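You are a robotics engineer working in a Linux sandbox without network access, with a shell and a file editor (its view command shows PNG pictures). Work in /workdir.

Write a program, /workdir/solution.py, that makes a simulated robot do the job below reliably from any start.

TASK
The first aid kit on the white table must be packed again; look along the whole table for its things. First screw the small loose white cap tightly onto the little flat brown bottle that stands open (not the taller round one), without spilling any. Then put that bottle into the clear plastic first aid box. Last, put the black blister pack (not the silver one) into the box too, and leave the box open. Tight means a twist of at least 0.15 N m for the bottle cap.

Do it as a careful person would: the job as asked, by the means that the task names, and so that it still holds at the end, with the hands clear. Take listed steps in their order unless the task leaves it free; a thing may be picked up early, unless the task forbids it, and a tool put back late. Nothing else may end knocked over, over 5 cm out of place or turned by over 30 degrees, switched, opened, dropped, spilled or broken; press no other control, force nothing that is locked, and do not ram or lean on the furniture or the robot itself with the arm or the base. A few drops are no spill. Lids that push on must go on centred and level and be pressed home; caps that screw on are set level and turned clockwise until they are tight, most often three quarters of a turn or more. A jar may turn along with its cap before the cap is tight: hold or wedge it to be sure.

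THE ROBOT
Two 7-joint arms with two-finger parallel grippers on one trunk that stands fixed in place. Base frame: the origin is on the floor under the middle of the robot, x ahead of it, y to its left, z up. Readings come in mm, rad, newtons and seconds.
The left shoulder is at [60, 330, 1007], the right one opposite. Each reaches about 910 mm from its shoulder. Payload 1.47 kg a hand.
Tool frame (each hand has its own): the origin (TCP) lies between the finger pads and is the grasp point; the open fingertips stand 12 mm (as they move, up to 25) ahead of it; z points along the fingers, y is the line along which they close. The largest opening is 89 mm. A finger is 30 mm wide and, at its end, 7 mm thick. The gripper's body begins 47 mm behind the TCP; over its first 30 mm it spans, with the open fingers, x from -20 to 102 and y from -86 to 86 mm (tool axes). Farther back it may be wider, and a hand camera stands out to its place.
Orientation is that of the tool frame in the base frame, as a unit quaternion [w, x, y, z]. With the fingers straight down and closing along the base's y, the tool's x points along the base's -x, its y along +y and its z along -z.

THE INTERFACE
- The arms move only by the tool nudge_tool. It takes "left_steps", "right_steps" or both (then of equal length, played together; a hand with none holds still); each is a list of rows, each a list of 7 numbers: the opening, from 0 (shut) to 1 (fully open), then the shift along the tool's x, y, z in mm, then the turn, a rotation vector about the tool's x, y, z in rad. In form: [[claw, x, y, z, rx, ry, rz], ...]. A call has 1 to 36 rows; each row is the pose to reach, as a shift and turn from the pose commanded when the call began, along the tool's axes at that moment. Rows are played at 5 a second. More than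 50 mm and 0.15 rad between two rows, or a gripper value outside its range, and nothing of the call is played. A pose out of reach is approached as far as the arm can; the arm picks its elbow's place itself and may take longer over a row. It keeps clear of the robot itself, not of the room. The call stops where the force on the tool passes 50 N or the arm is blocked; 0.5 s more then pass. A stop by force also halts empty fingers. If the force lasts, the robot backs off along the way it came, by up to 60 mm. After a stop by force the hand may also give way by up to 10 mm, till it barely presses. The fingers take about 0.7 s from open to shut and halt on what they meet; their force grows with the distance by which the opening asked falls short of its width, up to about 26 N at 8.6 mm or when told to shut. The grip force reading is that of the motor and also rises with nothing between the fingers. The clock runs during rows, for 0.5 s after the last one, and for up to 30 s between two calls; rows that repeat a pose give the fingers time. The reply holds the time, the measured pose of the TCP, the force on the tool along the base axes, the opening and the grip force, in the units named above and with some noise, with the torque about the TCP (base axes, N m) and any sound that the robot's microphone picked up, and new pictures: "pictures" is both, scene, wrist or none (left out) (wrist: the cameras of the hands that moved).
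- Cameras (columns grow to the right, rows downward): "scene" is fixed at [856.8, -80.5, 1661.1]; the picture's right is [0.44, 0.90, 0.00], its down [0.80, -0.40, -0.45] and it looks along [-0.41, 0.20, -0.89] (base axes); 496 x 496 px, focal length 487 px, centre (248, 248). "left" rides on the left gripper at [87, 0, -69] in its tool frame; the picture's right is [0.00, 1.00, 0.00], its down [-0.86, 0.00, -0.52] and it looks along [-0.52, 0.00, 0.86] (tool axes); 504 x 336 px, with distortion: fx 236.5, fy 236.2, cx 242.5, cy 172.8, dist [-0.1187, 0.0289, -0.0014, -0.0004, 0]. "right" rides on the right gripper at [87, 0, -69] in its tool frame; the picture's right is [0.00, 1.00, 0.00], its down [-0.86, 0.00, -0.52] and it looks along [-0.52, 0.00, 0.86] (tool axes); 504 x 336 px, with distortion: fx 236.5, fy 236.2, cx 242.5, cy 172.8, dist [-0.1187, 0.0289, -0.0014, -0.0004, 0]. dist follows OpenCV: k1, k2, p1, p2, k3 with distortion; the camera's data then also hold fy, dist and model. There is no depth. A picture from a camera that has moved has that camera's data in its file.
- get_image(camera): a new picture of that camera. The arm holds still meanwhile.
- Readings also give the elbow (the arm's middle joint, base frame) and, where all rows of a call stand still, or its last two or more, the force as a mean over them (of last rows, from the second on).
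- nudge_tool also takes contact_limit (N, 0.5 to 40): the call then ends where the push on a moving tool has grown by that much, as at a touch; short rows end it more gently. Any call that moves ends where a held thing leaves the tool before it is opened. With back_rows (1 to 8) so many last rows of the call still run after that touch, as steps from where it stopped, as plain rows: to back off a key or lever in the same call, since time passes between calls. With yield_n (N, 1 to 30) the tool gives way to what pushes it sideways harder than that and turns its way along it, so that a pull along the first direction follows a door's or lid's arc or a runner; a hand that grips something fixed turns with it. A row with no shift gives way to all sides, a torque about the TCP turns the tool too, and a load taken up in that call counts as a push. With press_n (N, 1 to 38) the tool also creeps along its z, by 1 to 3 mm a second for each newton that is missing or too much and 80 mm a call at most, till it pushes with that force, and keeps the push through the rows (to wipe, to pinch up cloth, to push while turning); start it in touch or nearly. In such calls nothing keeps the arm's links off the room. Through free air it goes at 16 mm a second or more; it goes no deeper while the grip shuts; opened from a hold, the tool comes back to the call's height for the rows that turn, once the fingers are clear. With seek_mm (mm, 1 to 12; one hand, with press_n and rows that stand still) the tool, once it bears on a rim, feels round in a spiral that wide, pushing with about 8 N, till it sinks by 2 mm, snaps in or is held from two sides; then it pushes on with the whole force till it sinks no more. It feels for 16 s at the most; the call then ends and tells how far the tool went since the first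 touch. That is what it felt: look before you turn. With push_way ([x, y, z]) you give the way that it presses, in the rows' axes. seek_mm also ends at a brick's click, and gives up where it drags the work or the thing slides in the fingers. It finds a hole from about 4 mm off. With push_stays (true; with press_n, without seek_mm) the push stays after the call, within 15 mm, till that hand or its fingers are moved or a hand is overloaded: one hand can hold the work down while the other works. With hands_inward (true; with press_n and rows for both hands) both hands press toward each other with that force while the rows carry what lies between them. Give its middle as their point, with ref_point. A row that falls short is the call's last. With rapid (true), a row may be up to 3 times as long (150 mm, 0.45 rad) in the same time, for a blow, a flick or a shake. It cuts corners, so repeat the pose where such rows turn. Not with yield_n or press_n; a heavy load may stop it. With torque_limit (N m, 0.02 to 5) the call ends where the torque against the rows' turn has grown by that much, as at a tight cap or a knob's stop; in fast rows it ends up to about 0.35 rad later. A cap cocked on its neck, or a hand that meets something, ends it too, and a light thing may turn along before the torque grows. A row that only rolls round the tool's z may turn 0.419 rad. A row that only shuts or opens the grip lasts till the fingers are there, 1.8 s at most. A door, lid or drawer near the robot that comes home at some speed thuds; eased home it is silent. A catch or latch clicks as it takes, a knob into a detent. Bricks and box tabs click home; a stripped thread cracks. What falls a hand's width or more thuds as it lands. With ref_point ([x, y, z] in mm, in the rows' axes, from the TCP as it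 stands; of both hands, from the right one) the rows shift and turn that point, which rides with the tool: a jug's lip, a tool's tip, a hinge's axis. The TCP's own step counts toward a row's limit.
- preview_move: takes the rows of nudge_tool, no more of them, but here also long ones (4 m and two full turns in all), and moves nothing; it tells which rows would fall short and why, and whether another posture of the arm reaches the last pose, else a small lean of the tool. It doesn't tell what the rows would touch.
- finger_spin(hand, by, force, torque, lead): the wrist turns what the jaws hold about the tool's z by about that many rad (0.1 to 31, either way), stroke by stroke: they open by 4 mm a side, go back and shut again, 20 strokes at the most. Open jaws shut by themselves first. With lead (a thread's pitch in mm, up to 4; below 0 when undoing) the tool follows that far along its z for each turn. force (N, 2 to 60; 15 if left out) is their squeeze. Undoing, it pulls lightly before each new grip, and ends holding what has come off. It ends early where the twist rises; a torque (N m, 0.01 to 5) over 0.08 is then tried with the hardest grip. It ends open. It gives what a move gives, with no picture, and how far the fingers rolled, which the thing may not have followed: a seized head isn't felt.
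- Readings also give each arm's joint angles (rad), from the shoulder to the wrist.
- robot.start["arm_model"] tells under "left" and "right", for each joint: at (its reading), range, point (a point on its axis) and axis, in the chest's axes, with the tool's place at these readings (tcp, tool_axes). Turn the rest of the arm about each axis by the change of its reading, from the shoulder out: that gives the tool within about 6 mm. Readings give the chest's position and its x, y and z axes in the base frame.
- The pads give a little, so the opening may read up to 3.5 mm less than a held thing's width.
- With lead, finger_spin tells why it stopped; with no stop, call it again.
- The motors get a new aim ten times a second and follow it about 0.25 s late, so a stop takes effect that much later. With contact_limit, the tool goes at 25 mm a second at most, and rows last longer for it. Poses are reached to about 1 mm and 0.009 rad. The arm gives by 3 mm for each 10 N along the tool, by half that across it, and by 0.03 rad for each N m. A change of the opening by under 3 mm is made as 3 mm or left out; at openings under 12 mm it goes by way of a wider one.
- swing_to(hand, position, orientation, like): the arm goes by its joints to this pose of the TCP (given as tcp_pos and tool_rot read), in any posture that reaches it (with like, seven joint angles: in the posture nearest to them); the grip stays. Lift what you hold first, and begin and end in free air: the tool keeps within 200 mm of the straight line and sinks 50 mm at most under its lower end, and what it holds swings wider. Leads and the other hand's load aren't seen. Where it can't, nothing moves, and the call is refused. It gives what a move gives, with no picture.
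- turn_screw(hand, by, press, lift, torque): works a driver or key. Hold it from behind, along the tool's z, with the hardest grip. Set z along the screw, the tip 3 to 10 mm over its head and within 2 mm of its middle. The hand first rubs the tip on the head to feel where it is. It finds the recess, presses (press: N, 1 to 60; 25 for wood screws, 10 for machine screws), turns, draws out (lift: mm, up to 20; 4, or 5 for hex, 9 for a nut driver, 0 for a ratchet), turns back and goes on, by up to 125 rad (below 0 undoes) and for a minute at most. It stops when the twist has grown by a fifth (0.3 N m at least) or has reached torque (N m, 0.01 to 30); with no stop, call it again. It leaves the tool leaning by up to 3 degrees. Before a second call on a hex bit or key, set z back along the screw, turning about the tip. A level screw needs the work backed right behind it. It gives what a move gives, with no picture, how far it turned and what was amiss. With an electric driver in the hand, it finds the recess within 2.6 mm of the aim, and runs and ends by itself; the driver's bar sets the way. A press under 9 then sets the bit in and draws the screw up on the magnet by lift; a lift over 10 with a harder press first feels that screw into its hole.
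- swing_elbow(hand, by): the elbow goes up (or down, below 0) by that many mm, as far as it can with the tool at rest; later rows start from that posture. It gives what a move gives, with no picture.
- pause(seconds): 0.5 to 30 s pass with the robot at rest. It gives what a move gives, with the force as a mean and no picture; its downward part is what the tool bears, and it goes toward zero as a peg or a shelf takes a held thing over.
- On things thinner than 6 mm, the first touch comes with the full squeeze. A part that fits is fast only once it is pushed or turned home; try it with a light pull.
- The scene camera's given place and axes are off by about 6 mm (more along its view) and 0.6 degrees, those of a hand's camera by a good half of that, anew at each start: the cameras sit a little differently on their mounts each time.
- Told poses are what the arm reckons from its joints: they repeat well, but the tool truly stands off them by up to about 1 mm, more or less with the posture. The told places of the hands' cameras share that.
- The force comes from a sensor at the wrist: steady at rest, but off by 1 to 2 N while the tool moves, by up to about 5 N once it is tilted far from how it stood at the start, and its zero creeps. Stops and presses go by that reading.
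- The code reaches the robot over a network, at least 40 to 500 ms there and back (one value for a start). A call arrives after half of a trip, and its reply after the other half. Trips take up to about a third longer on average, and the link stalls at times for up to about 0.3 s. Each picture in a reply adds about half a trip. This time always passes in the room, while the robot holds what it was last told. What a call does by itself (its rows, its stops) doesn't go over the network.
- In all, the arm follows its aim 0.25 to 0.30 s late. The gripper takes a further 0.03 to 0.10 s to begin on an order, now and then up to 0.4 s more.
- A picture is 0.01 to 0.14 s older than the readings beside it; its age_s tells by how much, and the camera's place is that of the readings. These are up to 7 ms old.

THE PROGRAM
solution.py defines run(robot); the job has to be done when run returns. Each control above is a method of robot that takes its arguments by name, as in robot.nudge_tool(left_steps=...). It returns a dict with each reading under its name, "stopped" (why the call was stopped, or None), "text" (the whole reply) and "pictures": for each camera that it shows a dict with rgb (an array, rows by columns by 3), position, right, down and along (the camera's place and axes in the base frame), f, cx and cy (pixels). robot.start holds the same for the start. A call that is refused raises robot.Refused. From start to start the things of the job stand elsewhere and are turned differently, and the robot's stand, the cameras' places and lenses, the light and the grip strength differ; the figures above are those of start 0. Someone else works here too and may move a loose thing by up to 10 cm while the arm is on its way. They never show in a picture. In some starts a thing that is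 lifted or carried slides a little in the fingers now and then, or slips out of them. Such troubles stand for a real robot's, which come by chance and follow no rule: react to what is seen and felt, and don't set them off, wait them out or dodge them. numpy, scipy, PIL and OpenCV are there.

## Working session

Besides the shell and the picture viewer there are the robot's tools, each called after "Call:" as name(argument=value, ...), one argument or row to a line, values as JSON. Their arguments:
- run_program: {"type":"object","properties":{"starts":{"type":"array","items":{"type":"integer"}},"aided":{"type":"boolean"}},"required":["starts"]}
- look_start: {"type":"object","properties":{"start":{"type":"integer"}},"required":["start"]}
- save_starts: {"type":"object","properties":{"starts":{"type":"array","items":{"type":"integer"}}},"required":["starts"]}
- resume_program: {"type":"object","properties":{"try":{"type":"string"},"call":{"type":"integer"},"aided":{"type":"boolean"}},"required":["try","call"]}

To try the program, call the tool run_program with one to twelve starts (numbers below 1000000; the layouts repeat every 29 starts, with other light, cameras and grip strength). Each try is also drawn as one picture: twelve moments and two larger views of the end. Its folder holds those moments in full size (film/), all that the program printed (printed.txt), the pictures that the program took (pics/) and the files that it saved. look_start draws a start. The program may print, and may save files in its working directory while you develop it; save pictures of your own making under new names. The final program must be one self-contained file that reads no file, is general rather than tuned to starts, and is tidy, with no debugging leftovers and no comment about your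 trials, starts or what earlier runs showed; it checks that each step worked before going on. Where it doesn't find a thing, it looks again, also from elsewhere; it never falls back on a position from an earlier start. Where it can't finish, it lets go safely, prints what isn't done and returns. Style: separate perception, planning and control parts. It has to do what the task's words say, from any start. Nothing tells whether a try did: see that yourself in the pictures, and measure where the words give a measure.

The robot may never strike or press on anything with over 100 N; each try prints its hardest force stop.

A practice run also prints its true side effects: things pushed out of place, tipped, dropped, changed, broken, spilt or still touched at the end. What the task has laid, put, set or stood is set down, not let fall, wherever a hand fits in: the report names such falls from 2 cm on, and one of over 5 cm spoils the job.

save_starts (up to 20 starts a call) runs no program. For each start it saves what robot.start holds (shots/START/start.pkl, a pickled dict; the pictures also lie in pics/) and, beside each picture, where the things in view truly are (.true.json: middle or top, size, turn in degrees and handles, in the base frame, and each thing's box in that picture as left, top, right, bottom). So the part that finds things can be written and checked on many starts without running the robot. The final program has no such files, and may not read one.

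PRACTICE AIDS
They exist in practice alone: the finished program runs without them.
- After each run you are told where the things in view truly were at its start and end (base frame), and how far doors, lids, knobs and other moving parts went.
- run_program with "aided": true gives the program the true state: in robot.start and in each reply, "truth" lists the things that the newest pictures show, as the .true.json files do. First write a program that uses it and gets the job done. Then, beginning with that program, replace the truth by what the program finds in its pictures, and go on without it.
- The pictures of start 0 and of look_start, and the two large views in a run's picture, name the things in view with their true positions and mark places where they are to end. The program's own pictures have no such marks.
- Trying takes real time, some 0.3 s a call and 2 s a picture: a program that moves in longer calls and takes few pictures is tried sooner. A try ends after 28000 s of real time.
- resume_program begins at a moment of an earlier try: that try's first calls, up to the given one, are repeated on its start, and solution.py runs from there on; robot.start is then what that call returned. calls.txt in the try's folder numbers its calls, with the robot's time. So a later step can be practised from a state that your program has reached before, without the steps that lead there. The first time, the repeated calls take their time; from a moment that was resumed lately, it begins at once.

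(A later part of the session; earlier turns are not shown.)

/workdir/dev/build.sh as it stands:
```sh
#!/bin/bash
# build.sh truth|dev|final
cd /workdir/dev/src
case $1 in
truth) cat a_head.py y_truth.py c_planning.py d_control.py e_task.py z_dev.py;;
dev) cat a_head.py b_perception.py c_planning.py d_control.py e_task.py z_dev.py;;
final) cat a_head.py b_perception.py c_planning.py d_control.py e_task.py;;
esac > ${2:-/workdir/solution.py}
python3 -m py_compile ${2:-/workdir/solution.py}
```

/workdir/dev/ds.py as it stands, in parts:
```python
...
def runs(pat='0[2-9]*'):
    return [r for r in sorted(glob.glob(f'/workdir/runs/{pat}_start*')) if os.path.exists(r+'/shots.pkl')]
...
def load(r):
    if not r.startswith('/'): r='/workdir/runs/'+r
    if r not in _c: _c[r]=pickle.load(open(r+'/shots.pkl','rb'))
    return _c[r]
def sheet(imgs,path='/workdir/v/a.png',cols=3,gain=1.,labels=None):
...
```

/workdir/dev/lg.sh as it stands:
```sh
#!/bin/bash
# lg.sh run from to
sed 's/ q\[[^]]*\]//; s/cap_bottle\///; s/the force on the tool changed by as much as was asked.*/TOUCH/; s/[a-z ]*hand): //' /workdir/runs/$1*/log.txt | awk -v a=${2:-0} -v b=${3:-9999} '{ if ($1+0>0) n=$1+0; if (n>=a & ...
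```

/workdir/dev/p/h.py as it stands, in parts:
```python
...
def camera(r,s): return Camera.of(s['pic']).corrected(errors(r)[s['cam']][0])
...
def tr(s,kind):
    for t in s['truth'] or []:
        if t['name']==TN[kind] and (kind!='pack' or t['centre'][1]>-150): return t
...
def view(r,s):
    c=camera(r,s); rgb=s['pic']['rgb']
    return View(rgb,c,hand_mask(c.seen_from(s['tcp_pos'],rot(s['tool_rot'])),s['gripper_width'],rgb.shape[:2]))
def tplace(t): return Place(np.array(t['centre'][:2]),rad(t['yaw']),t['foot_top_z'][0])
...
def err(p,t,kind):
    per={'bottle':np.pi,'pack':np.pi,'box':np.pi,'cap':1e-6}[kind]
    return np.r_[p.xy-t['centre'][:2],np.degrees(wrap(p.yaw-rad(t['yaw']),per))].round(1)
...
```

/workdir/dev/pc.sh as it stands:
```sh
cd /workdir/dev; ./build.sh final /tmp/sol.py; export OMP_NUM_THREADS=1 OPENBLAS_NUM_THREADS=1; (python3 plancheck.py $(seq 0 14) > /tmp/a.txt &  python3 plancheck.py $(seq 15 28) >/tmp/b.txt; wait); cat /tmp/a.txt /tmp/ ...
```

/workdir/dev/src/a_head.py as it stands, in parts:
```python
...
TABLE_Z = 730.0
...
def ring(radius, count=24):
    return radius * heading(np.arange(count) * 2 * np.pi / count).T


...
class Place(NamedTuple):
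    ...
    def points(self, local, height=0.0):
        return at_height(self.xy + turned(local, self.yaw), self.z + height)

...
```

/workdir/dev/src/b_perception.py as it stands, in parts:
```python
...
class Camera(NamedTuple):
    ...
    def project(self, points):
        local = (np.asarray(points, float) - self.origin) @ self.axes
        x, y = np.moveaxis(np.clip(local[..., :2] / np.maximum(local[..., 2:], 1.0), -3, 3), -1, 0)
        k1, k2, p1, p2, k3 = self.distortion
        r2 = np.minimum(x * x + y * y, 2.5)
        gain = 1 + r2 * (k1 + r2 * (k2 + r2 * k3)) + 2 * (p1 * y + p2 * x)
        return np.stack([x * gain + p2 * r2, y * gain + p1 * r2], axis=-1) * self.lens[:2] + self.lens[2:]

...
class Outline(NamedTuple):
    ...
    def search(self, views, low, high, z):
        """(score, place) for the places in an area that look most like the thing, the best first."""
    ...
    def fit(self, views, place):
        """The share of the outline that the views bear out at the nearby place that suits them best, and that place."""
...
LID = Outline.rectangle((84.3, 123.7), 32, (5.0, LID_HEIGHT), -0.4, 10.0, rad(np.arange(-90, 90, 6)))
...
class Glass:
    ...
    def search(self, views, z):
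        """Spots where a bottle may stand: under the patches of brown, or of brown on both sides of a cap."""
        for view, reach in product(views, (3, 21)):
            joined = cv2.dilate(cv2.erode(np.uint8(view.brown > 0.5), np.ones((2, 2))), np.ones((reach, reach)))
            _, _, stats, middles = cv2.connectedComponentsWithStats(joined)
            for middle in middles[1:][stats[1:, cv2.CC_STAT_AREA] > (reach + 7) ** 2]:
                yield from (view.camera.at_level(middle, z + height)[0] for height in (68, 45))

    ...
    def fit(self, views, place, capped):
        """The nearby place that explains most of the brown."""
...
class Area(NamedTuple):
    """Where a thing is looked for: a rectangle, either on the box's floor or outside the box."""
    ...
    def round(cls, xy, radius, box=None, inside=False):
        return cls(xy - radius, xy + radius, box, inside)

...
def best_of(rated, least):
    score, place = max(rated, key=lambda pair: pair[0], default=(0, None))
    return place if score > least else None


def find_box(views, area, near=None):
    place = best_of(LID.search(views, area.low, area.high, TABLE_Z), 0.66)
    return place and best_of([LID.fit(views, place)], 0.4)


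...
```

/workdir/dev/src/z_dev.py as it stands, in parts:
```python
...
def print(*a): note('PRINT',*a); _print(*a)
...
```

Call:
run_program(
  starts=[2,9],
  aided=true,
)

```text
start 2: the program ran to its end; ended at 357 s after 171 calls; force stops 0; side effects: none; picture: runs/029_start2/film.png
truly, at the start (base frame, mm): antiseptic bottle middle [536.0, 169.0, 773.0], turned -73.0 degrees; first aid box middle [736.0, 211.0, 770.0], turned 1.0 degrees; blister pack middle [716.0, 421.0, 732.0], turned 146.0 degrees; bottle cap middle [610.0, -110.0, 737.0], turned 0.0 degrees; contents list middle [585.0, -345.0, 731.0], its own corners [[538.0, -422.0, 730.0], [643.0, -415.0, 730.0], [632.0, -268.0, 730.0], [528.0, -275.0, 731.0]], 100% lying open; surgical tape roll middle [689.0, 130.0, 757.0], turned 90.0 degrees; blister pack middle [695.0, -310.0, 732.0], turned 14.0 degrees
truly, at the end (base frame, mm): antiseptic bottle middle [775.0, 137.0, 779.0], turned 1.0 degrees; first aid box middle [736.0, 211.0, 770.0], turned 1.0 degrees; blister pack middle [757.0, 208.0, 738.0], turned -179.0 degrees; contents list middle [585.0, -345.0, 731.0], its own corners [[538.0, -422.0, 730.0], [643.0, -415.0, 730.0], [632.0, -268.0, 730.0], [528.0, -275.0, 731.0]], 100% lying open; rubber stamp middle [550.0, -525.0, 769.0], turned 80.0 degrees; hand gel pump bottle middle [560.0, -615.0, 818.0], turned 100.0 degrees; gauze bandage middle [694.0, 217.0, 751.0]; cotton wool roll middle [737.0, 287.0, 753.0]; surgical tape roll middle [689.0, 130.0, 757.0], turned 90.0 degrees; first aid lid middle [735.0, 210.0, 736.0], turned -179.0 degrees; bottle cap middle [775.0, 137.0, 819.0], turned 64.0 degrees
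truly, parts that move: tweezer arm turns from 0 (shut) to 2 (open) degrees: -0 at the start, -0 to -0 on the way, -0 at the end; Monday lid turns from 0 (shut) to 125 (open) degrees: -0 at the start, -0 to -0 on the way, -0 at the end; Friday lid turns from 0 (shut) to 125 (open) degrees: -0 at the start, -0 to -0 on the way, -0 at the end; Saturday lid turns from 0 (shut) to 125 (open) degrees: -0 at the start, -0 to -0 on the way, -0 at the end; Sunday lid turns from 0 (shut) to 125 (open) degrees: -0 at the start, -0 to -0 on the way, -0 at the end; Tuesday lid turns from 0 (shut) to 125 (open) degrees: -0 at the start, -0 to -0 on the way, -0 at the end; Wednesday lid turns from 0 (shut) to 125 (open) degrees: -0 at the start, -0 to -0 on the way, -0 at the end; Thursday lid turns from 0 (shut) to 125 (open) degrees: -0 at the start, -0 to -0 on the way, -0 at the end
The cap is tight: 0.24 N m after 352 degrees.
The kit is packed.

start 9: the program ran to its end; ended at 496 s after 225 calls; force stops 0; side effects: none; picture: runs/029_start9/film.png
truly, at the start (base frame, mm): antiseptic bottle middle [632.0, -173.0, 773.0], turned -13.0 degrees; first aid box middle [536.0, 211.0, 770.0], turned 1.0 degrees; blister pack middle [363.0, 403.0, 732.0], turned 61.0 degrees; hand gel pump bottle pump middle [362.0, -625.0, 928.0], slid to -0.0 (shut 0.0, open 13.0); lid middle [360.0, -720.0, 940.0], turned 100.0 degrees; lid middle [455.0, -590.0, 859.0], turned 80.0 degrees; hand gel pump bottle middle [360.0, -615.0, 818.0], turned 100.0 degrees; water bottle middle [360.0, -720.0, 836.0], turned 100.0 degrees; medicine bottle middle [455.0, -590.0, 798.0], turned 80.0 degrees; rubber stamp middle [350.0, -525.0, 769.0], turned 80.0 degrees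; tumbler middle [450.0, -700.0, 776.0], turned 0.0 degrees; surgical tape roll middle [489.0, 130.0, 757.0], turned 90.0 degrees; inspection card middle [455.0, -485.0, 730.0], its own corners [[402.0, -528.0, 730.0], [512.0, -522.0, 730.0], [508.0, -442.0, 730.0], [398.0, -448.0, 730.0]], 100% lying open; gauze bandage middle [494.0, 217.0, 751.0]; digital thermometer middle [612.0, -629.0, 736.0], turned 2.0 degrees; cotton wool roll middle [537.0, 288.0, 753.0]
truly, at the end (base frame, mm): antiseptic bottle middle [576.0, 137.0, 779.0], turned 1.0 degrees; first aid box middle [536.0, 211.0, 770.0], turned 1.0 degrees; blister pack middle [558.0, 212.0, 738.0], turned 89.0 degrees; cotton wool roll middle [537.0, 287.0, 753.0]; contents list middle [385.0, -345.0, 731.0], its own corners [[338.0, -422.0, 730.0], [443.0, -415.0, 730.0], [432.0, -268.0, 730.0], [328.0, -275.0, 731.0]], 100% lying open; blister pack middle [495.0, -310.0, 732.0], turned 14.0 degrees; gauze bandage middle [494.0, 217.0, 751.0]; Monday lid middle [572.0, -322.0, 754.0], turned to -0.0 degrees (shut 0.0, open 125.0); tweezer arm middle [507.0, -391.0, 735.0], turned to -0.0 degrees (shut 0.0, open 2.0); bottle cap middle [576.0, 137.0, 819.0], turned 93.0 degrees; tweezers middle [500.0, -390.0, 732.0], turned 84.0 degrees; lid middle [455.0, -590.0, 859.0], turned 80.0 degrees; Tuesday lid middle [598.0, -321.0, 754.0], turned to -0.0 degrees (shut 0.0, open 125.0); first aid lid middle [536.0, 210.0, 736.0], turned -179.0 degrees; hand gel pump bottle pump middle [362.0, -625.0, 928.0], slid to -0.0 (shut 0.0, open 13.0); Wednesday lid middle [624.0, -320.0, 754.0], turned to -0.0 degrees (shut 0.0, open 125.0)
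truly, parts that move: hand gel pump bottle pump slides from 0 (shut) to 13 (open) mm: -0 at the start, -0 to -0 on the way, -0 at the end; Monday lid turns from 0 (shut) to 125 (open) degrees: -0 at the start, -0 to -0 on the way, -0 at the end; tweezer arm turns from 0 (shut) to 2 (open) degrees: -0 at the start, -0 to -0 on the way, -0 at the end; Tuesday lid turns from 0 (shut) to 125 (open) degrees: -0 at the start, -0 to -0 on the way, -0 at the end; Wednesday lid turns from 0 (shut) to 125 (open) degrees: -0 at the start, -0 to -0 on the way, -0 at the end; Thursday lid turns from 0 (shut) to 125 (open) degrees: -0 at the start, -0 to -0 on the way, -0 at the end; Saturday lid turns from 0 (shut) to 125 (open) degrees: -0 at the start, -0 to -0 on the way, -0 at the end; Friday lid turns from 0 (shut) to 125 (open) degrees: -0 at the start, -0 to -0 on the way, -0 at the end
The cap is tight: 0.25 N m after 353 degrees.
Attempt 1: what is held does not bear where it should.
The kit is packed.
```

```bash
cd /workdir/dev; grep -h '#' /workdir/runs/029_start2/log.txt | cut -c1-150; echo; grep -n '#' /workdir/runs/029_start9/log.txt | cut -c1-150
```

```text
    # locate box  [737.6, 210.8, 1.0] ERR [1.6, -0.2, -0.0] 0.6s
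    # locate bottle  [537.6, 168.7, 107.4] ERR [1.6, -0.3, 0.4] 4.2s
    # locate cap  [610.9, -107.8, 0.0] ERR [0.9, 2.2, 0.0] 1.4s
    # locate pack  [720.6, 421.8, 146.1] ERR [4.6, 0.8, 0.1] 1.7s
    # edge [505.6, 156.7, 0.5]
    # locate bottle  [536.2, 167.9, 109.3] ERR [0.2, -1.1, 2.3] 0.5s
    # locate bottle  [536.2, 168.1, 108.6] ERR [0.2, -0.9, 1.6] 0.7s
    # locate bottle  [568.8, -1.8, 121.7] ERR [-0.2, 0.2, 1.7] 0.8s
    # locate bottle  [569.0, -1.9, 122.4] ERR [-0.0, 0.1, 2.4] 0.7s
    # locate cap  [611.1, -108.7, 0.0] ERR [1.1, 1.3, 0.0] 0.0s
    # locate cap  [611.1, -108.7, 0.0] ERR [1.1, 1.3, 0.0] 0.0s
    # neck [569.3, -0.1] bottle [569.6, -3.2]
    # PRINT The cap is tight: 0.24 N m after 352 degrees.
    # locate box  [737.9, 210.1, 0.8] ERR [1.9, -0.9, -0.2] 0.0s
    # locate bottle in None TRUE [568.0, -1.0, 773.0] 0.0s
    # locate bottle  [569.0, -2.7, 121.9] ERR [1.0, -1.7, 0.9] 0.6s
    # locate bottle  [569.4, -2.8, 120.2] ERR [1.4, -1.8, -0.8] 0.6s
    # locate box  [738.0, 210.1, 0.9] ERR [2.0, -0.9, -0.1] 0.0s
    # locate bottle in [777.0, 135.7, -0.5] ERR [2.0, -1.3, -1.5] 1.0s
    # locate pack  [716.7, 420.8, 145.9] ERR [0.7, -0.2, -0.1] 0.1s
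    # locate pack  [716.0, 420.8, 146.0] ERR [-0.0, -0.2, 0.0] 0.2s
    # locate pack  [516.8, 391.8, 178.5] ERR [0.8, -0.2, -0.5] 0.1s
    # locate pack  [517.0, 391.5, 178.3] ERR [1.0, -0.5, -0.7] 0.1s
    # locate pack  [516.4, 391.4, 177.9] ERR [0.4, -0.6, -1.1] 0.1s
    # locate pack  [509.5, 390.5, -0.1] ERR [1.5, -0.5, -0.1] 0.1s
    # locate box  [738.1, 210.0, 0.9] ERR [2.1, -1.0, -0.1] 0.0s
    # locate bottle in [777.4, 135.7, -0.1] ERR [2.4, -1.3, -1.1] 1.0s
    # locate pack  [509.5, 390.7, 0.3] ERR [1.5, -0.3, 0.3] 0.1s
    # locate pack  [511.0, 389.7, 90.2] ERR [3.0, -1.3, -89.8] 0.1s
    # locate box  [737.9, 210.0, 0.9] ERR [1.9, -1.0, -0.1] 0.0s
    # locate bottle in [777.2, 135.6, -0.2] ERR [2.2, -1.4, -1.2] 1.2s
    # locate pack in [759.8, 207.5, 181.2] ERR [2.8, -0.5, 0.2] 0.2s
    # PRINT The kit is packed.

18:    # locate box  [538.3, 211.5, 0.8] ERR [2.3, 0.5, -0.2] 0.6s
19:    # locate bottle  [634.3, -173.4, -12.8] ERR [2.3, -0.4, 0.2] 2.8s
20:    # locate cap  [412.5, -111.6, 0.0]  1.4s
21:    # locate pack  [364.5, 405.4, 60.5] ERR [1.5, 2.4, -0.5] 1.7s
22:    # edge [306.5, 116.0, 0.0]
26:    # locate bottle  [633.1, -173.7, -12.8] ERR [1.1, -0.7, 0.2] 0.7s
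29:    # locate bottle  [633.2, -173.3, 168.7] ERR [1.2, -0.3, 1.7] 0.7s
43:    # locate bottle  [496.0, -32.2, 121.0] ERR [1.0, 1.8, 1.0] 0.8s
46:    # locate bottle  [496.1, -32.7, 121.3] ERR [1.1, 1.3, 1.3] 0.7s
53:    # locate cap  [411.1, -111.4, 0.0] ERR [1.1, -1.4, 0.0] 0.0s
56:    # locate cap  [411.1, -111.4, 0.0] ERR [1.1, -1.4, 0.0] 0.0s
63:    # neck [495.8, -33.1] bottle [496.5, -33.0]
88:    # PRINT The cap is tight: 0.25 N m after 353 degrees.
102:    # locate box  [537.9, 195.0, 0.9] ERR [1.9, -16.0, -0.1] 0.1s
103:    # locate bottle in None TRUE [496.0, -33.0, 773.0] 0.0s
108:    # locate bottle  [497.5, -31.6, 120.3] ERR [1.5, 1.4, -0.7] 0.6s
111:    # locate bottle  [498.1, -31.4, 122.5] ERR [2.1, 1.6, 1.5] 0.7s
120:    # PRINT Attempt 1: what is held does not bear where it should.
145:    # locate box  [538.5, 212.2, 0.8] ERR [2.5, 1.2, -0.2] 0.6s
146:    # locate bottle  [499.3, -32.8, 117.1] ERR [2.3, -0.8, -2.9] 3.4s
152:    # locate box  [537.9, 212.0, 1.0] ERR [1.9, 1.0, -0.0] 0.0s
153:    # locate bottle in None TRUE [497.0, -32.0, 773.0] 0.0s
158:    # locate bottle  [498.2, -32.1, 120.6] ERR [1.2, -0.1, 0.6] 0.5s
161:    # locate bottle  [498.1, -31.6, 120.7] ERR [1.1, 0.4, 0.7] 0.5s
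180:    # locate box  [537.7, 212.0, 1.0] ERR [1.7, 1.0, -0.0] 0.1s
181:    # locate bottle in [577.9, 138.6, -0.3] ERR [1.9, 1.6, -1.3] 1.2s
195:    # locate pack  [363.4, 404.0, 60.8] ERR [0.4, 1.0, -0.2] 0.1s
198:    # locate pack  [385.5, 327.2, 64.9] ERR [-1.5, -2.8, 1.9] 0.1s
201:    # locate pack  None TRUE [387.0, 330.0, 732.0] 0.1s
205:    # locate pack  [388.4, 331.3, 63.4] ERR [1.4, 1.3, 0.4] 0.1s
209:    # locate pack  [387.5, 330.7, 63.4] ERR [0.5, 0.7, 0.4] 0.1s
212:    # locate pack  [386.2, 334.0, 153.5] ERR [-0.8, 4.0, -89.5] 0.1s
218:    # locate pack  [341.3, 102.7, 84.2] ERR [0.3, 0.7, 0.2] 0.2s
223:    # locate pack  [342.0, 102.7, 84.0] ERR [1.0, 0.7, -0.0] 0.1s
226:    # locate pack  [338.8, 100.7, 173.9] ERR [-2.2, -1.3, 89.9] 0.1s
231:    # locate pack  [310.8, 74.8, 89.1] ERR [0.8, 0.8, 0.1] 0.2s
238:    # locate box  [537.8, 211.9, 1.0] ERR [1.8, 0.9, -0.0] 0.1s
239:    # locate bottle in [577.9, 138.2, -0.1] ERR [1.9, 1.2, -1.1] 1.1s
244:    # locate pack  [310.9, 74.7, 89.1] ERR [0.9, 0.7, 0.1] 0.1s
247:    # locate pack  [310.5, 75.1, 89.0] ERR [0.5, 1.1, 0.0] 0.1s
265:    # locate box  [537.7, 211.9, 1.0] ERR [1.7, 0.9, -0.0] 0.0s
266:    # locate bottle in [577.9, 138.3, 0.3] ERR [1.9, 1.3, -0.7] 1.0s
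267:    # locate pack in [560.8, 213.6, 89.4] ERR [2.8, 1.6, 0.4] 0.2s
270:    # PRINT The kit is packed.
```

View /workdir/runs/029_start9/film.png

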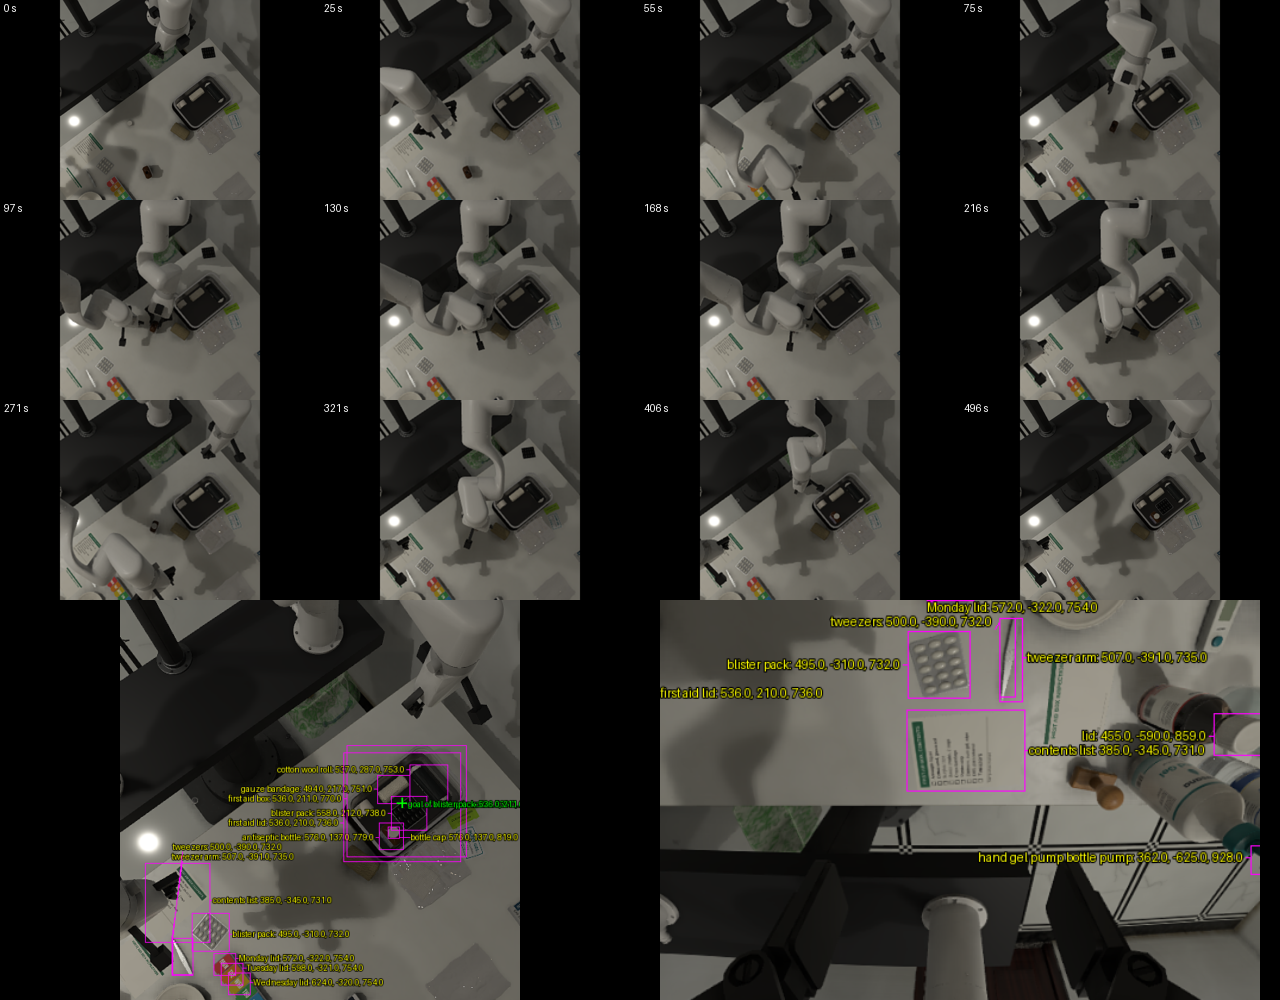

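```bash
cd /workdir/dev/p; cat ../ds.py; cat > t14.py <<'E'
from h import *
r=ds.runs('029_start9')[0]; S=ds.load(r)['shots']
I=[i for i,s in enumerate(S) if 'inspect_box' in s['tag']]
ims=[]
for a in (I[0],I[2]):
    V=[view(r,S[a]),view(r,S[a+1])]; t=tr(S[a],'box'); T=tplace(t)._replace(z=730.)
    A=Area.round(T.xy,130); c=LID.search(V,A.low,A.high,TABLE_Z); print([(round(s,2),err(p,t,'box')) for s,p in c[:4]])
    for g in (c[0][1],T):
        sup,p=LID.fit(V,g); print(round(sup,2),err(p,t,'box'))
    sup,p=LID.fit(V,c[0][1])
    for v in V:
        im=(v.colour.clip(0,1.3)**.6*200).astype('uint8').copy()
        for pl,col in((T,(0,255,0)),(p,(255,0,0))):
            for q in v.camera.project(pl.points(LID.points,8)): cv2.circle(im,tuple(int(x) for x in q),1,col,-1)
        ims.append(im)
ds.sheet(ims,cols=2)
E
python3 t14.py; ../lg.sh 029_start9 88 105
```

```text
import pickle,glob,numpy as np,cv2,os,re
def runs(pat='0[2-9]*'):
    return [r for r in sorted(glob.glob(f'/workdir/runs/{pat}_start*')) if os.path.exists(r+'/shots.pkl')]
_c={}
def load(r):
    if not r.startswith('/'): r='/workdir/runs/'+r
    if r not in _c: _c[r]=pickle.load(open(r+'/shots.pkl','rb'))
    return _c[r]
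def sheet(imgs,path='/workdir/v/a.png',cols=3,gain=1.,labels=None):
    h=max(i.shape[0] for i in imgs); w=max(i.shape[1] for i in imgs); out=np.zeros((h*-(-len(imgs)//cols),w*cols,3),'uint8')
    for k,i in enumerate(imgs):
        if i.ndim==2: i=np.dstack([i]*3)
        i=np.clip(i*gain,0,255).astype('uint8').copy()
        if labels: cv2.putText(i,str(labels[k]),(3,12),0,.42,(255,255,0),1)
        out[k//cols*h:k//cols*h+i.shape[0],k%cols*w:k%cols*w+i.shape[1]]=i
    cv2.imwrite(path,out[...,::-1])
88 202.2 l persist/stow_bottle/transfer/reach/travel/withdraw/move [470.3,172.2,980.6] y-0 t25 F[0.1,0.1,-0.4] Tz0.0 w88.8/0.1 e333  
89 204.3 l persist/stow_bottle/transfer/reach/travel/swing [496.0,-31.9,980.4] y31 t-0 F[-0.3,0.2,0.2] Tz0.0 w88.8/0.0 e240  
90 206.2 l persist/stow_bottle/transfer/reach/travel/move [496.5,-32.3,871.4] y31 t-0 F[0.3,0.5,0.2] Tz0.01 w75.8/0.0 e225  
91 persist/stow_bottle/transfer/reach/look_and_adjust/look_again/view pic left
    # locate bottle  [497.5, -31.6, 120.3] ERR [1.5, 1.4, -0.7] 0.6s
92 209.0 l persist/stow_bottle/transfer/reach/move [497.4,-31.5,846.5] y30 t1 F[0.1,0.0,0.4] Tz0.0 w75.8/0.0 e220  
93 persist/stow_bottle/transfer/reach/still_there/look_again/view pic left
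    # locate bottle  [498.1, -31.4, 122.5] ERR [2.1, 1.6, 1.5] 0.7s
94 215.5 l persist/stow_bottle/transfer/close_on/grasp/move [497.7,-31.0,786.5] y30 t-0 F[0.0,0.1,0.3] Tz-0.01 w75.8/0.1 e205  
95 217.3 l persist/stow_bottle/transfer/close_on/grasp/set_fingers [497.8,-31.1,786.7] y31 t-0 F[0.0,0.2,0.4] Tz0.0 w59.9/0.1 e205  
96 219.0 l persist/stow_bottle/transfer/close_on/grasp/set_fingers [497.9,-33.0,786.0] y30 t0 F[0.1,0.5,0.4] Tz-0.01 w52.2/20.1 e204  
97 220.4 l persist/stow_bottle/transfer/carry/carry [497.1,-31.1,791.5] y31 t0 F[0.1,0.2,-0.2] Tz0.0 w52.2/19.5 e207  
98 222.1 l persist/stow_bottle/transfer/carry/carry [507.2,-6.2,791.0] y42 t0 F[-0.1,0.2,-0.4] Tz0.0 w52.2/19.9 e212  
99 224.7 l persist/stow_bottle/transfer/carry/carry [506.6,-6.2,887.6] y42 t0 F[-0.1,0.1,-0.5] Tz0.0 w52.2/20.0 e234  
100 228.7 l persist/stow_bottle/transfer/carry/carry [556.7,108.3,886.9] y91 t-0 F[0.0,-0.1,-0.5] Tz0.0 w52.2/19.6 e257  
101 231.0 l persist/stow_bottle/transfer/set_down [556.4,109.0,863.0] y91 t0 F[0.0,0.1,0.2] Tz0.0 w52.2/20.0 e252TOUCH
    # PRINT Attempt 1: what is held does not bear where it should.
102 232.6 l persist/let_go/put_back/carry [555.9,108.9,887.1] y91 t-0 F[-0.1,0.2,-0.5] Tz0.01 w52.2/19.6 e257  
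103 236.3 l persist/let_go/put_back/carry [496.6,-31.9,887.0] y30 t0 F[0.0,0.2,-0.4] Tz0.0 w52.2/19.3 e228  
104 240.7 l persist/let_go/put_back/set_down [497.3,-31.6,810.4] y30 t-0 F[0.0,0.0,-0.2] Tz0.0 w52.2/19.7 e212  
105 245.6 l persist/let_go/put_back/set_down [498.4,-31.6,786.0] y30 t0 F[0.2,-0.1,0.6] Tz0.0 w52.2/19.7 e204TOUCHTraceback (most recent call last):
  File "/workdir/dev/p/t14.py", line 2, in <module>
    r=ds.runs('029_start9')[0]; S=ds.load(r)['shots']
      ~~~~~~~~~~~~~~~~~~~~~^^^
IndexError: list index out of range
```

View /workdir/v/a.png

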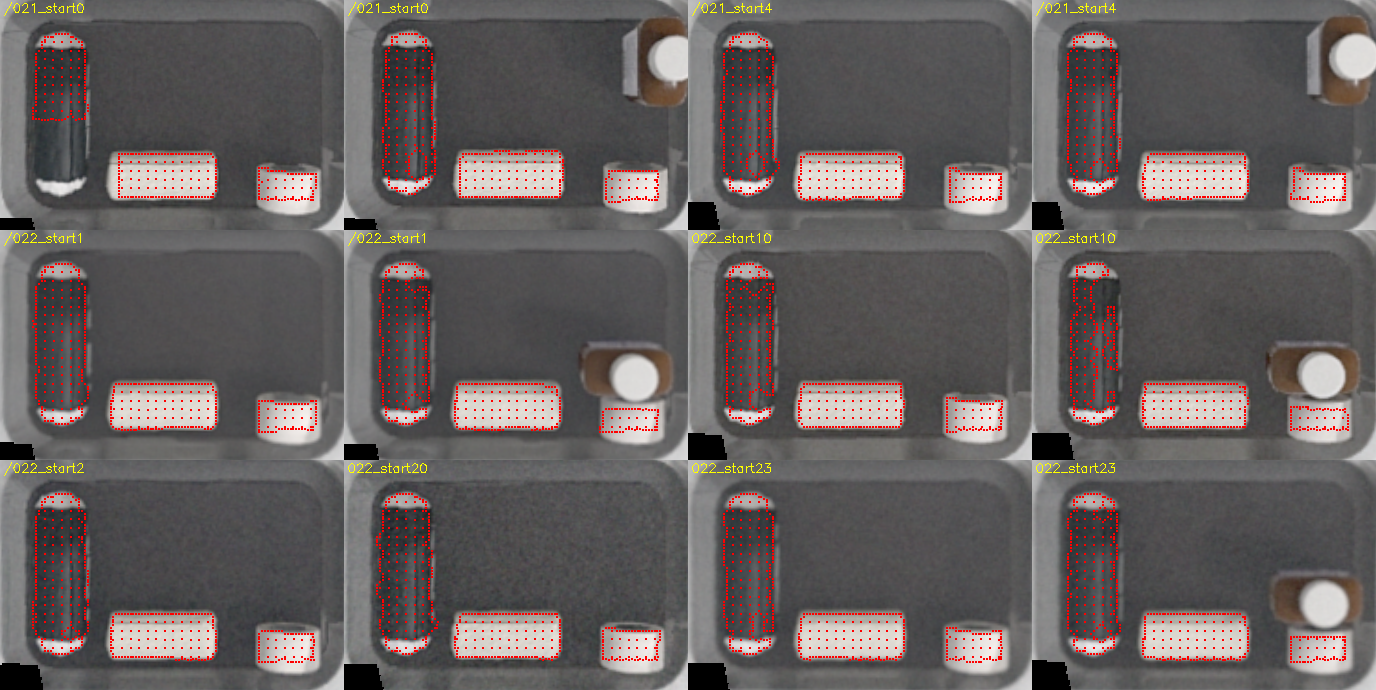

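```bash
cd /workdir/dev/p; sed -i "s#ds.runs('029_start9')\[0\]#'/workdir/runs/029_start9'#" t14.py; python3 t14.py
```

```text
[(0.96, array([ 0., -5., -1.])), (0.72, array([ 40.,  30., -85.])), (0.6, array([  5., -90.,  17.])), (0.58, array([ 90.,  40., -85.]))]
0.8 [  1.7 -16.5  -0. ]
0.97 [ 1.5 -0.1 -0.1]
[(0.96, array([ 0., -5., -1.])), (0.73, array([ 40.,  30., -85.])), (0.59, array([ 90.,  40., -85.])), (0.59, array([ 10., -90.,  17.]))]
0.97 [ 1.7 -0.2 -0.1]
0.97 [ 1.7 -0.2 -0.1]
```

View /workdir/v/a.png

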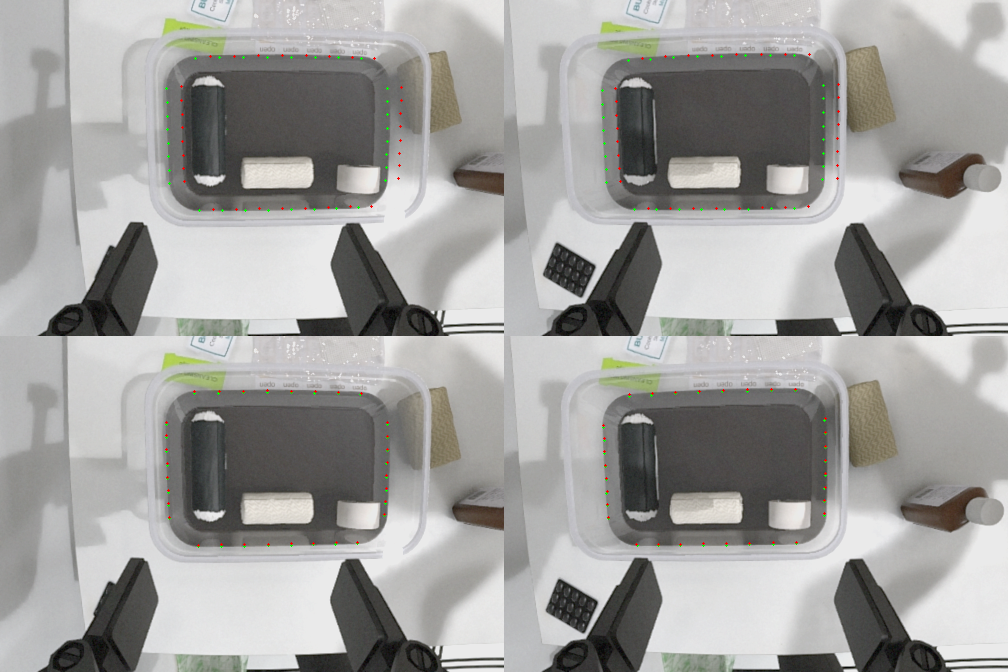

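```bash
cd /workdir/dev; python3 - <<'E'
p='src/b_perception.py'; s=open(p).read()
s=s.replace("""    return place and best_of([LID.fit(views, place)], 0.4)
""","""    shifts = [np.zeros(2), *ring(7, 6)]
    return place and best_of([LID.fit(views, place._replace(xy=place.xy + shift)) for shift in shifts], 0.4)
""")
open(p,'w').write(s)
E
./build.sh dev; ./pc.sh
```

```text
0 (736,211) W (585,-5) | r w28/34 y77 t0>y120 n2 | cap True | B l w28/34 y-60 t12>y1 n5 4s (38,-74) 3 | T True | D l w24/4 y-7 t0>y0 n2 (-226,115) | P l w62/-17 y0 t0>y1 n5 (20,1) 6 5s
1 (686,261) W (555,55) | r w28/34 y58 t0>y120 n2 | cap True | B l w28/34 y-60 t0>y1 n5 4s (38,-74) 3 | T True | D l w24/4 y13 t0>y-30 n2 (-225,136) | P l w62/-17 y0 t0>y1 n5 (20,1) 6 6s
2 (736,211) W (555,-20) | l w28/34 y-73 t0>y-60 n2 | cap True | B l w28/34 y-60 t12>y1 n5 4s (38,-74) 3 | T True | D l w24/4 y11 t0>y45 n2 (-224,184) | P l w62/-17 y0 t0>y1 n5 (20,1) 6 5s
3 (736,211) W (555,-20) | r w28/34 y59 t0>y120 n3 | cap True | B l w28/34 y-60 t12>y1 n5 4s (38,-74) 3 | T True | D l w24/4 y7 t0>y15 n2 (-224,190) | P l w62/-17 y0 t0>y1 n5 (20,1) 6 5s
4 (636,211) W (585,-35) | r w52/34 y15 t12>y30 n2 | cap True | B l w28/34 y-60 t0>y1 n5 4s (38,-74) 3 | T True | D l w24/4 y13 t0>y15 n2 (-192,34) | D l w24/4 y-45 t0>y-45 n2 (-227,35) | P l w62/-17 y0 t0>y1 n5 (20,1) 6 8s
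5 (686,211) W (540,-5) | l w28/34 y-26 t0>y-60 n2 | cap True | B l w28/34 y-60 t0>y1 n5 4s (38,-74) 3 | T True | D l w24/4 y-15 t0>y-45 n2 (-227,55) | P l w62/-17 y0 t0>y1 n5 (20,1) 6 5s
6 (736,211) W (585,-5) | r w28/34 y52 t0>y120 n2 | cap True | B l w28/34 y-60 t12>y1 n5 4s (38,-74) 3 | T True | D l w24/4 y-6 t0>y15 n2 (-227,33) | P l w62/-17 y0 t0>y1 n5 (20,1) 6 5s
7 (686,211) W (555,-5) | r w28/34 y53 t0>y120 n3 | cap True | B l w28/34 y-60 t0>y1 n5 4s (38,-74) 3 | T True | D l w24/4 y24 t0>y60 n2 (-226,113) | P l w62/-17 y0 t0>y1 n5 (20,1) 6 6s
8 (786,211) W (570,-20) | l w28/34 y52 t0>y120 n2 | cap True | B l w28/34 y-60 t22>y1 n5 4s (38,-71) 3 | T True | D l w24/4 y13 t0>y-15 n2 (-224,189) | P l w62/-17 y0 t0>y1 t10 n5 (17,1) 5 5s
9 (536,211) W (495,-35) | r w28/34 y-13 t0>y-60 n2 | cap True | B l w28/34 y-60 t0>y1 n5 5s (38,-74) 3 | T True | D l w24/4 y16 t0>y45 n2 (-195,-135) | D l w24/4 y-45 t0>y-45 n2 (-230,-134) | P l w62/-17 y0 t0>y1 n5 (20,1) 6 6s
10 (786,261) W (570,-5) | r w28/34 y63 t0>y120 n2 | cap True | B l w28/34 y-60 t22>y1 n5 4s (38,-71) 3 | T True | D l w24/4 y8 t0>y-15 n2 (-224,191) | P l w62/-17 y0 t0>y1 t10 n5 (17,1) 5 4s
11 (736,211) W (555,-20) | l w28/34 y-108 t0>y-60 n2 | cap True | B l w28/34 y-60 t12>y1 n5 4s (38,-74) 3 | T True | D l w24/4 y-3 t0>y-30 n2 (-225,158) | P l w62/-17 y0 t0>y1 n5 (20,1) 6 5s
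12 (636,211) W (585,-35) | l w52/34 y2 t0>y30 n3 | cap True | B l w28/34 y-60 t0>y1 n5 4s (38,-74) 3 | T True | D l w24/4 y16 t0>y45 n2 (-192,23) | D l w24/4 y-45 t0>y-45 n2 (-227,24) | P l w62/-17 y0 t0>y1 n5 (20,1) 6 6s
13 (736,211) W (570,-5) | r w28/34 y31 t0>y120 n2 | cap True | B l w28/34 y-60 t12>y1 n5 4s (38,-74) 3 | T True | D l w24/4 y-4 t0>y-30 n2 (-226,100) | P l w62/-17 y0 t0>y1 n5 (20,1) 6 5s
14 (786,211) W (570,-20) | r w28/34 y69 t0>y120 n3 | cap True | B l w28/34 y-60 t22>y1 n5 4s (38,-71) 3 | T True | D l w24/4 y17 t0>y45 n2 (-225,140) | P l w62/-17 y0 t0>y1 t10 n5 (17,1) 5 5s
15 (736,211) W (570,-5) | l w28/34 y-52 t0>y-60 n2 | cap True | B l w28/34 y-60 t12>y1 n5 5s (38,-74) 3 | T True | D l w24/4 y7 t0>y30 n2 (-224,185) | P l w62/-17 y0 t0>y1 n5 (20,1) 6 6s
16 (786,211) W (585,-20) | l w28/34 y-59 t22>y-60 n2 | cap True | B l w28/34 y-60 t22>y1 n5 4s (38,-71) 3 | T True | D l w24/4 y-4 t0>y-0 n2 (-226,95) | P l w62/-17 y0 t0>y1 t10 n5 (17,1) 5 5s
17 (786,211) W (585,-20) | l w28/34 y34 t0>y120 n2 | cap True | B l w28/34 y-60 t22>y1 n5 4s (38,-71) 3 | T True | D l w24/4 y32 t0>y75 n2 (-225,127) | P l w62/-17 y0 t0>y1 t10 n5 (17,1) 5 5s
18 (686,211) W (555,-5) | l w28/34 y38 t0>y120 n2 | cap True | B l w28/34 y-60 t0>y1 n5 4s (38,-74) 3 | T True | D l w24/4 y14 t0>y-15 n2 (-225,170) | P l w62/-17 y0 t0>y1 n5 (20,1) 6 5s
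19 (736,211) W (585,-5) | r w28/34 y-36 t0>y-60 n3 | cap True | B l w28/34 y-60 t12>y1 n5 4s (38,-74) 3 | T True | D l w24/4 y24 t0>y15 n2 (-225,124) | P l w62/-17 y0 t0>y1 n5 (20,1) 6 5s
20 (736,261) W (600,55) | l w52/34 y19 t0>y30 n3 | cap True | B l w28/34 y-60 t12>y1 n5 4s (38,-74) 3 | T True | D l w24/4 y-22 t0>y-45 n2 (-225,164) | P l w62/-17 y0 t0>y1 n5 (20,1) 6 5s
21 (736,211) W (585,-5) | r w28/34 y60 t30>y-60 n3 | cap True | B l w28/34 y-60 t12>y1 n5 4s (38,-74) 3 | T True | D l w24/4 y3 t0>y45 n2 (-226,98) | P l w62/-17 y0 t0>y1 n5 (20,1) 6 5s
22 (686,211) W (555,-5) | l w28/34 y19 t0>y-60 n2 | cap True | B l w28/34 y-60 t0>y1 n5 5s (38,-74) 3 | T True | D l w24/4 y4 t0>y-30 n2 (-225,167) | P l w62/-17 y0 t0>y1 n5 (20,1) 6 6s
23 (736,211) W (600,-5) | r w28/34 y-70 t0>y-60 n3 | cap True | B l w28/34 y-60 t12>y1 n5 4s (38,-74) 3 | T True | D l w24/4 y79 t12>y105 n2 (-224,191) | P l w62/-17 y0 t0>y1 n5 (20,1) 6 6s
24 (736,261) W (570,40) | l w28/34 y24 t0>y-60 n2 | cap True | B l w28/34 y-60 t12>y1 n5 4s (38,-74) 3 | T True | D l w24/4 y-2 t0>y0 n2 (-227,45) | P l w62/-17 y0 t0>y1 n5 (20,1) 6 5s
25 (736,211) W (570,-5) | l w28/34 y-1 t0>y-60 n2 | cap True | B l w28/34 y-60 t12>y1 n5 4s (38,-74) 3 | T True | D l w24/4 y-26 t0>y-60 n2 (-224,189) | P l w62/-17 y0 t0>y1 n5 (20,1) 6 5s
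26 (686,211) W (555,-5) | l w28/34 y4 t0>y-60 n2 | cap True | B l w28/34 y-60 t0>y1 n5 4s (38,-74) 3 | T True | D l w24/4 y7 t0>y45 n2 (-225,171) | P l w62/-17 y0 t0>y1 n5 (20,1) 6 6s
27 (736,211) W (570,-5) | l w28/34 y-21 t0>y-60 n2 | cap True | B l w28/34 y-60 t12>y1 n5 4s (38,-74) 3 | T True | D l w24/4 y-2 t0>y0 n2 (-226,93) | P l w62/-17 y0 t0>y1 n5 (20,1) 6 5s
28 (686,211) W (555,-5) | r w28/34 y25 t0>y-60 n3 | cap True | B l w28/34 y-60 t0>y1 n5 4s (38,-74) 3 | T True | D l w24/4 y-51 t0>y-90 n2 (-224,184) | P l w62/-17 y0 t0>y1 n5 (20,1) 6 5s
```

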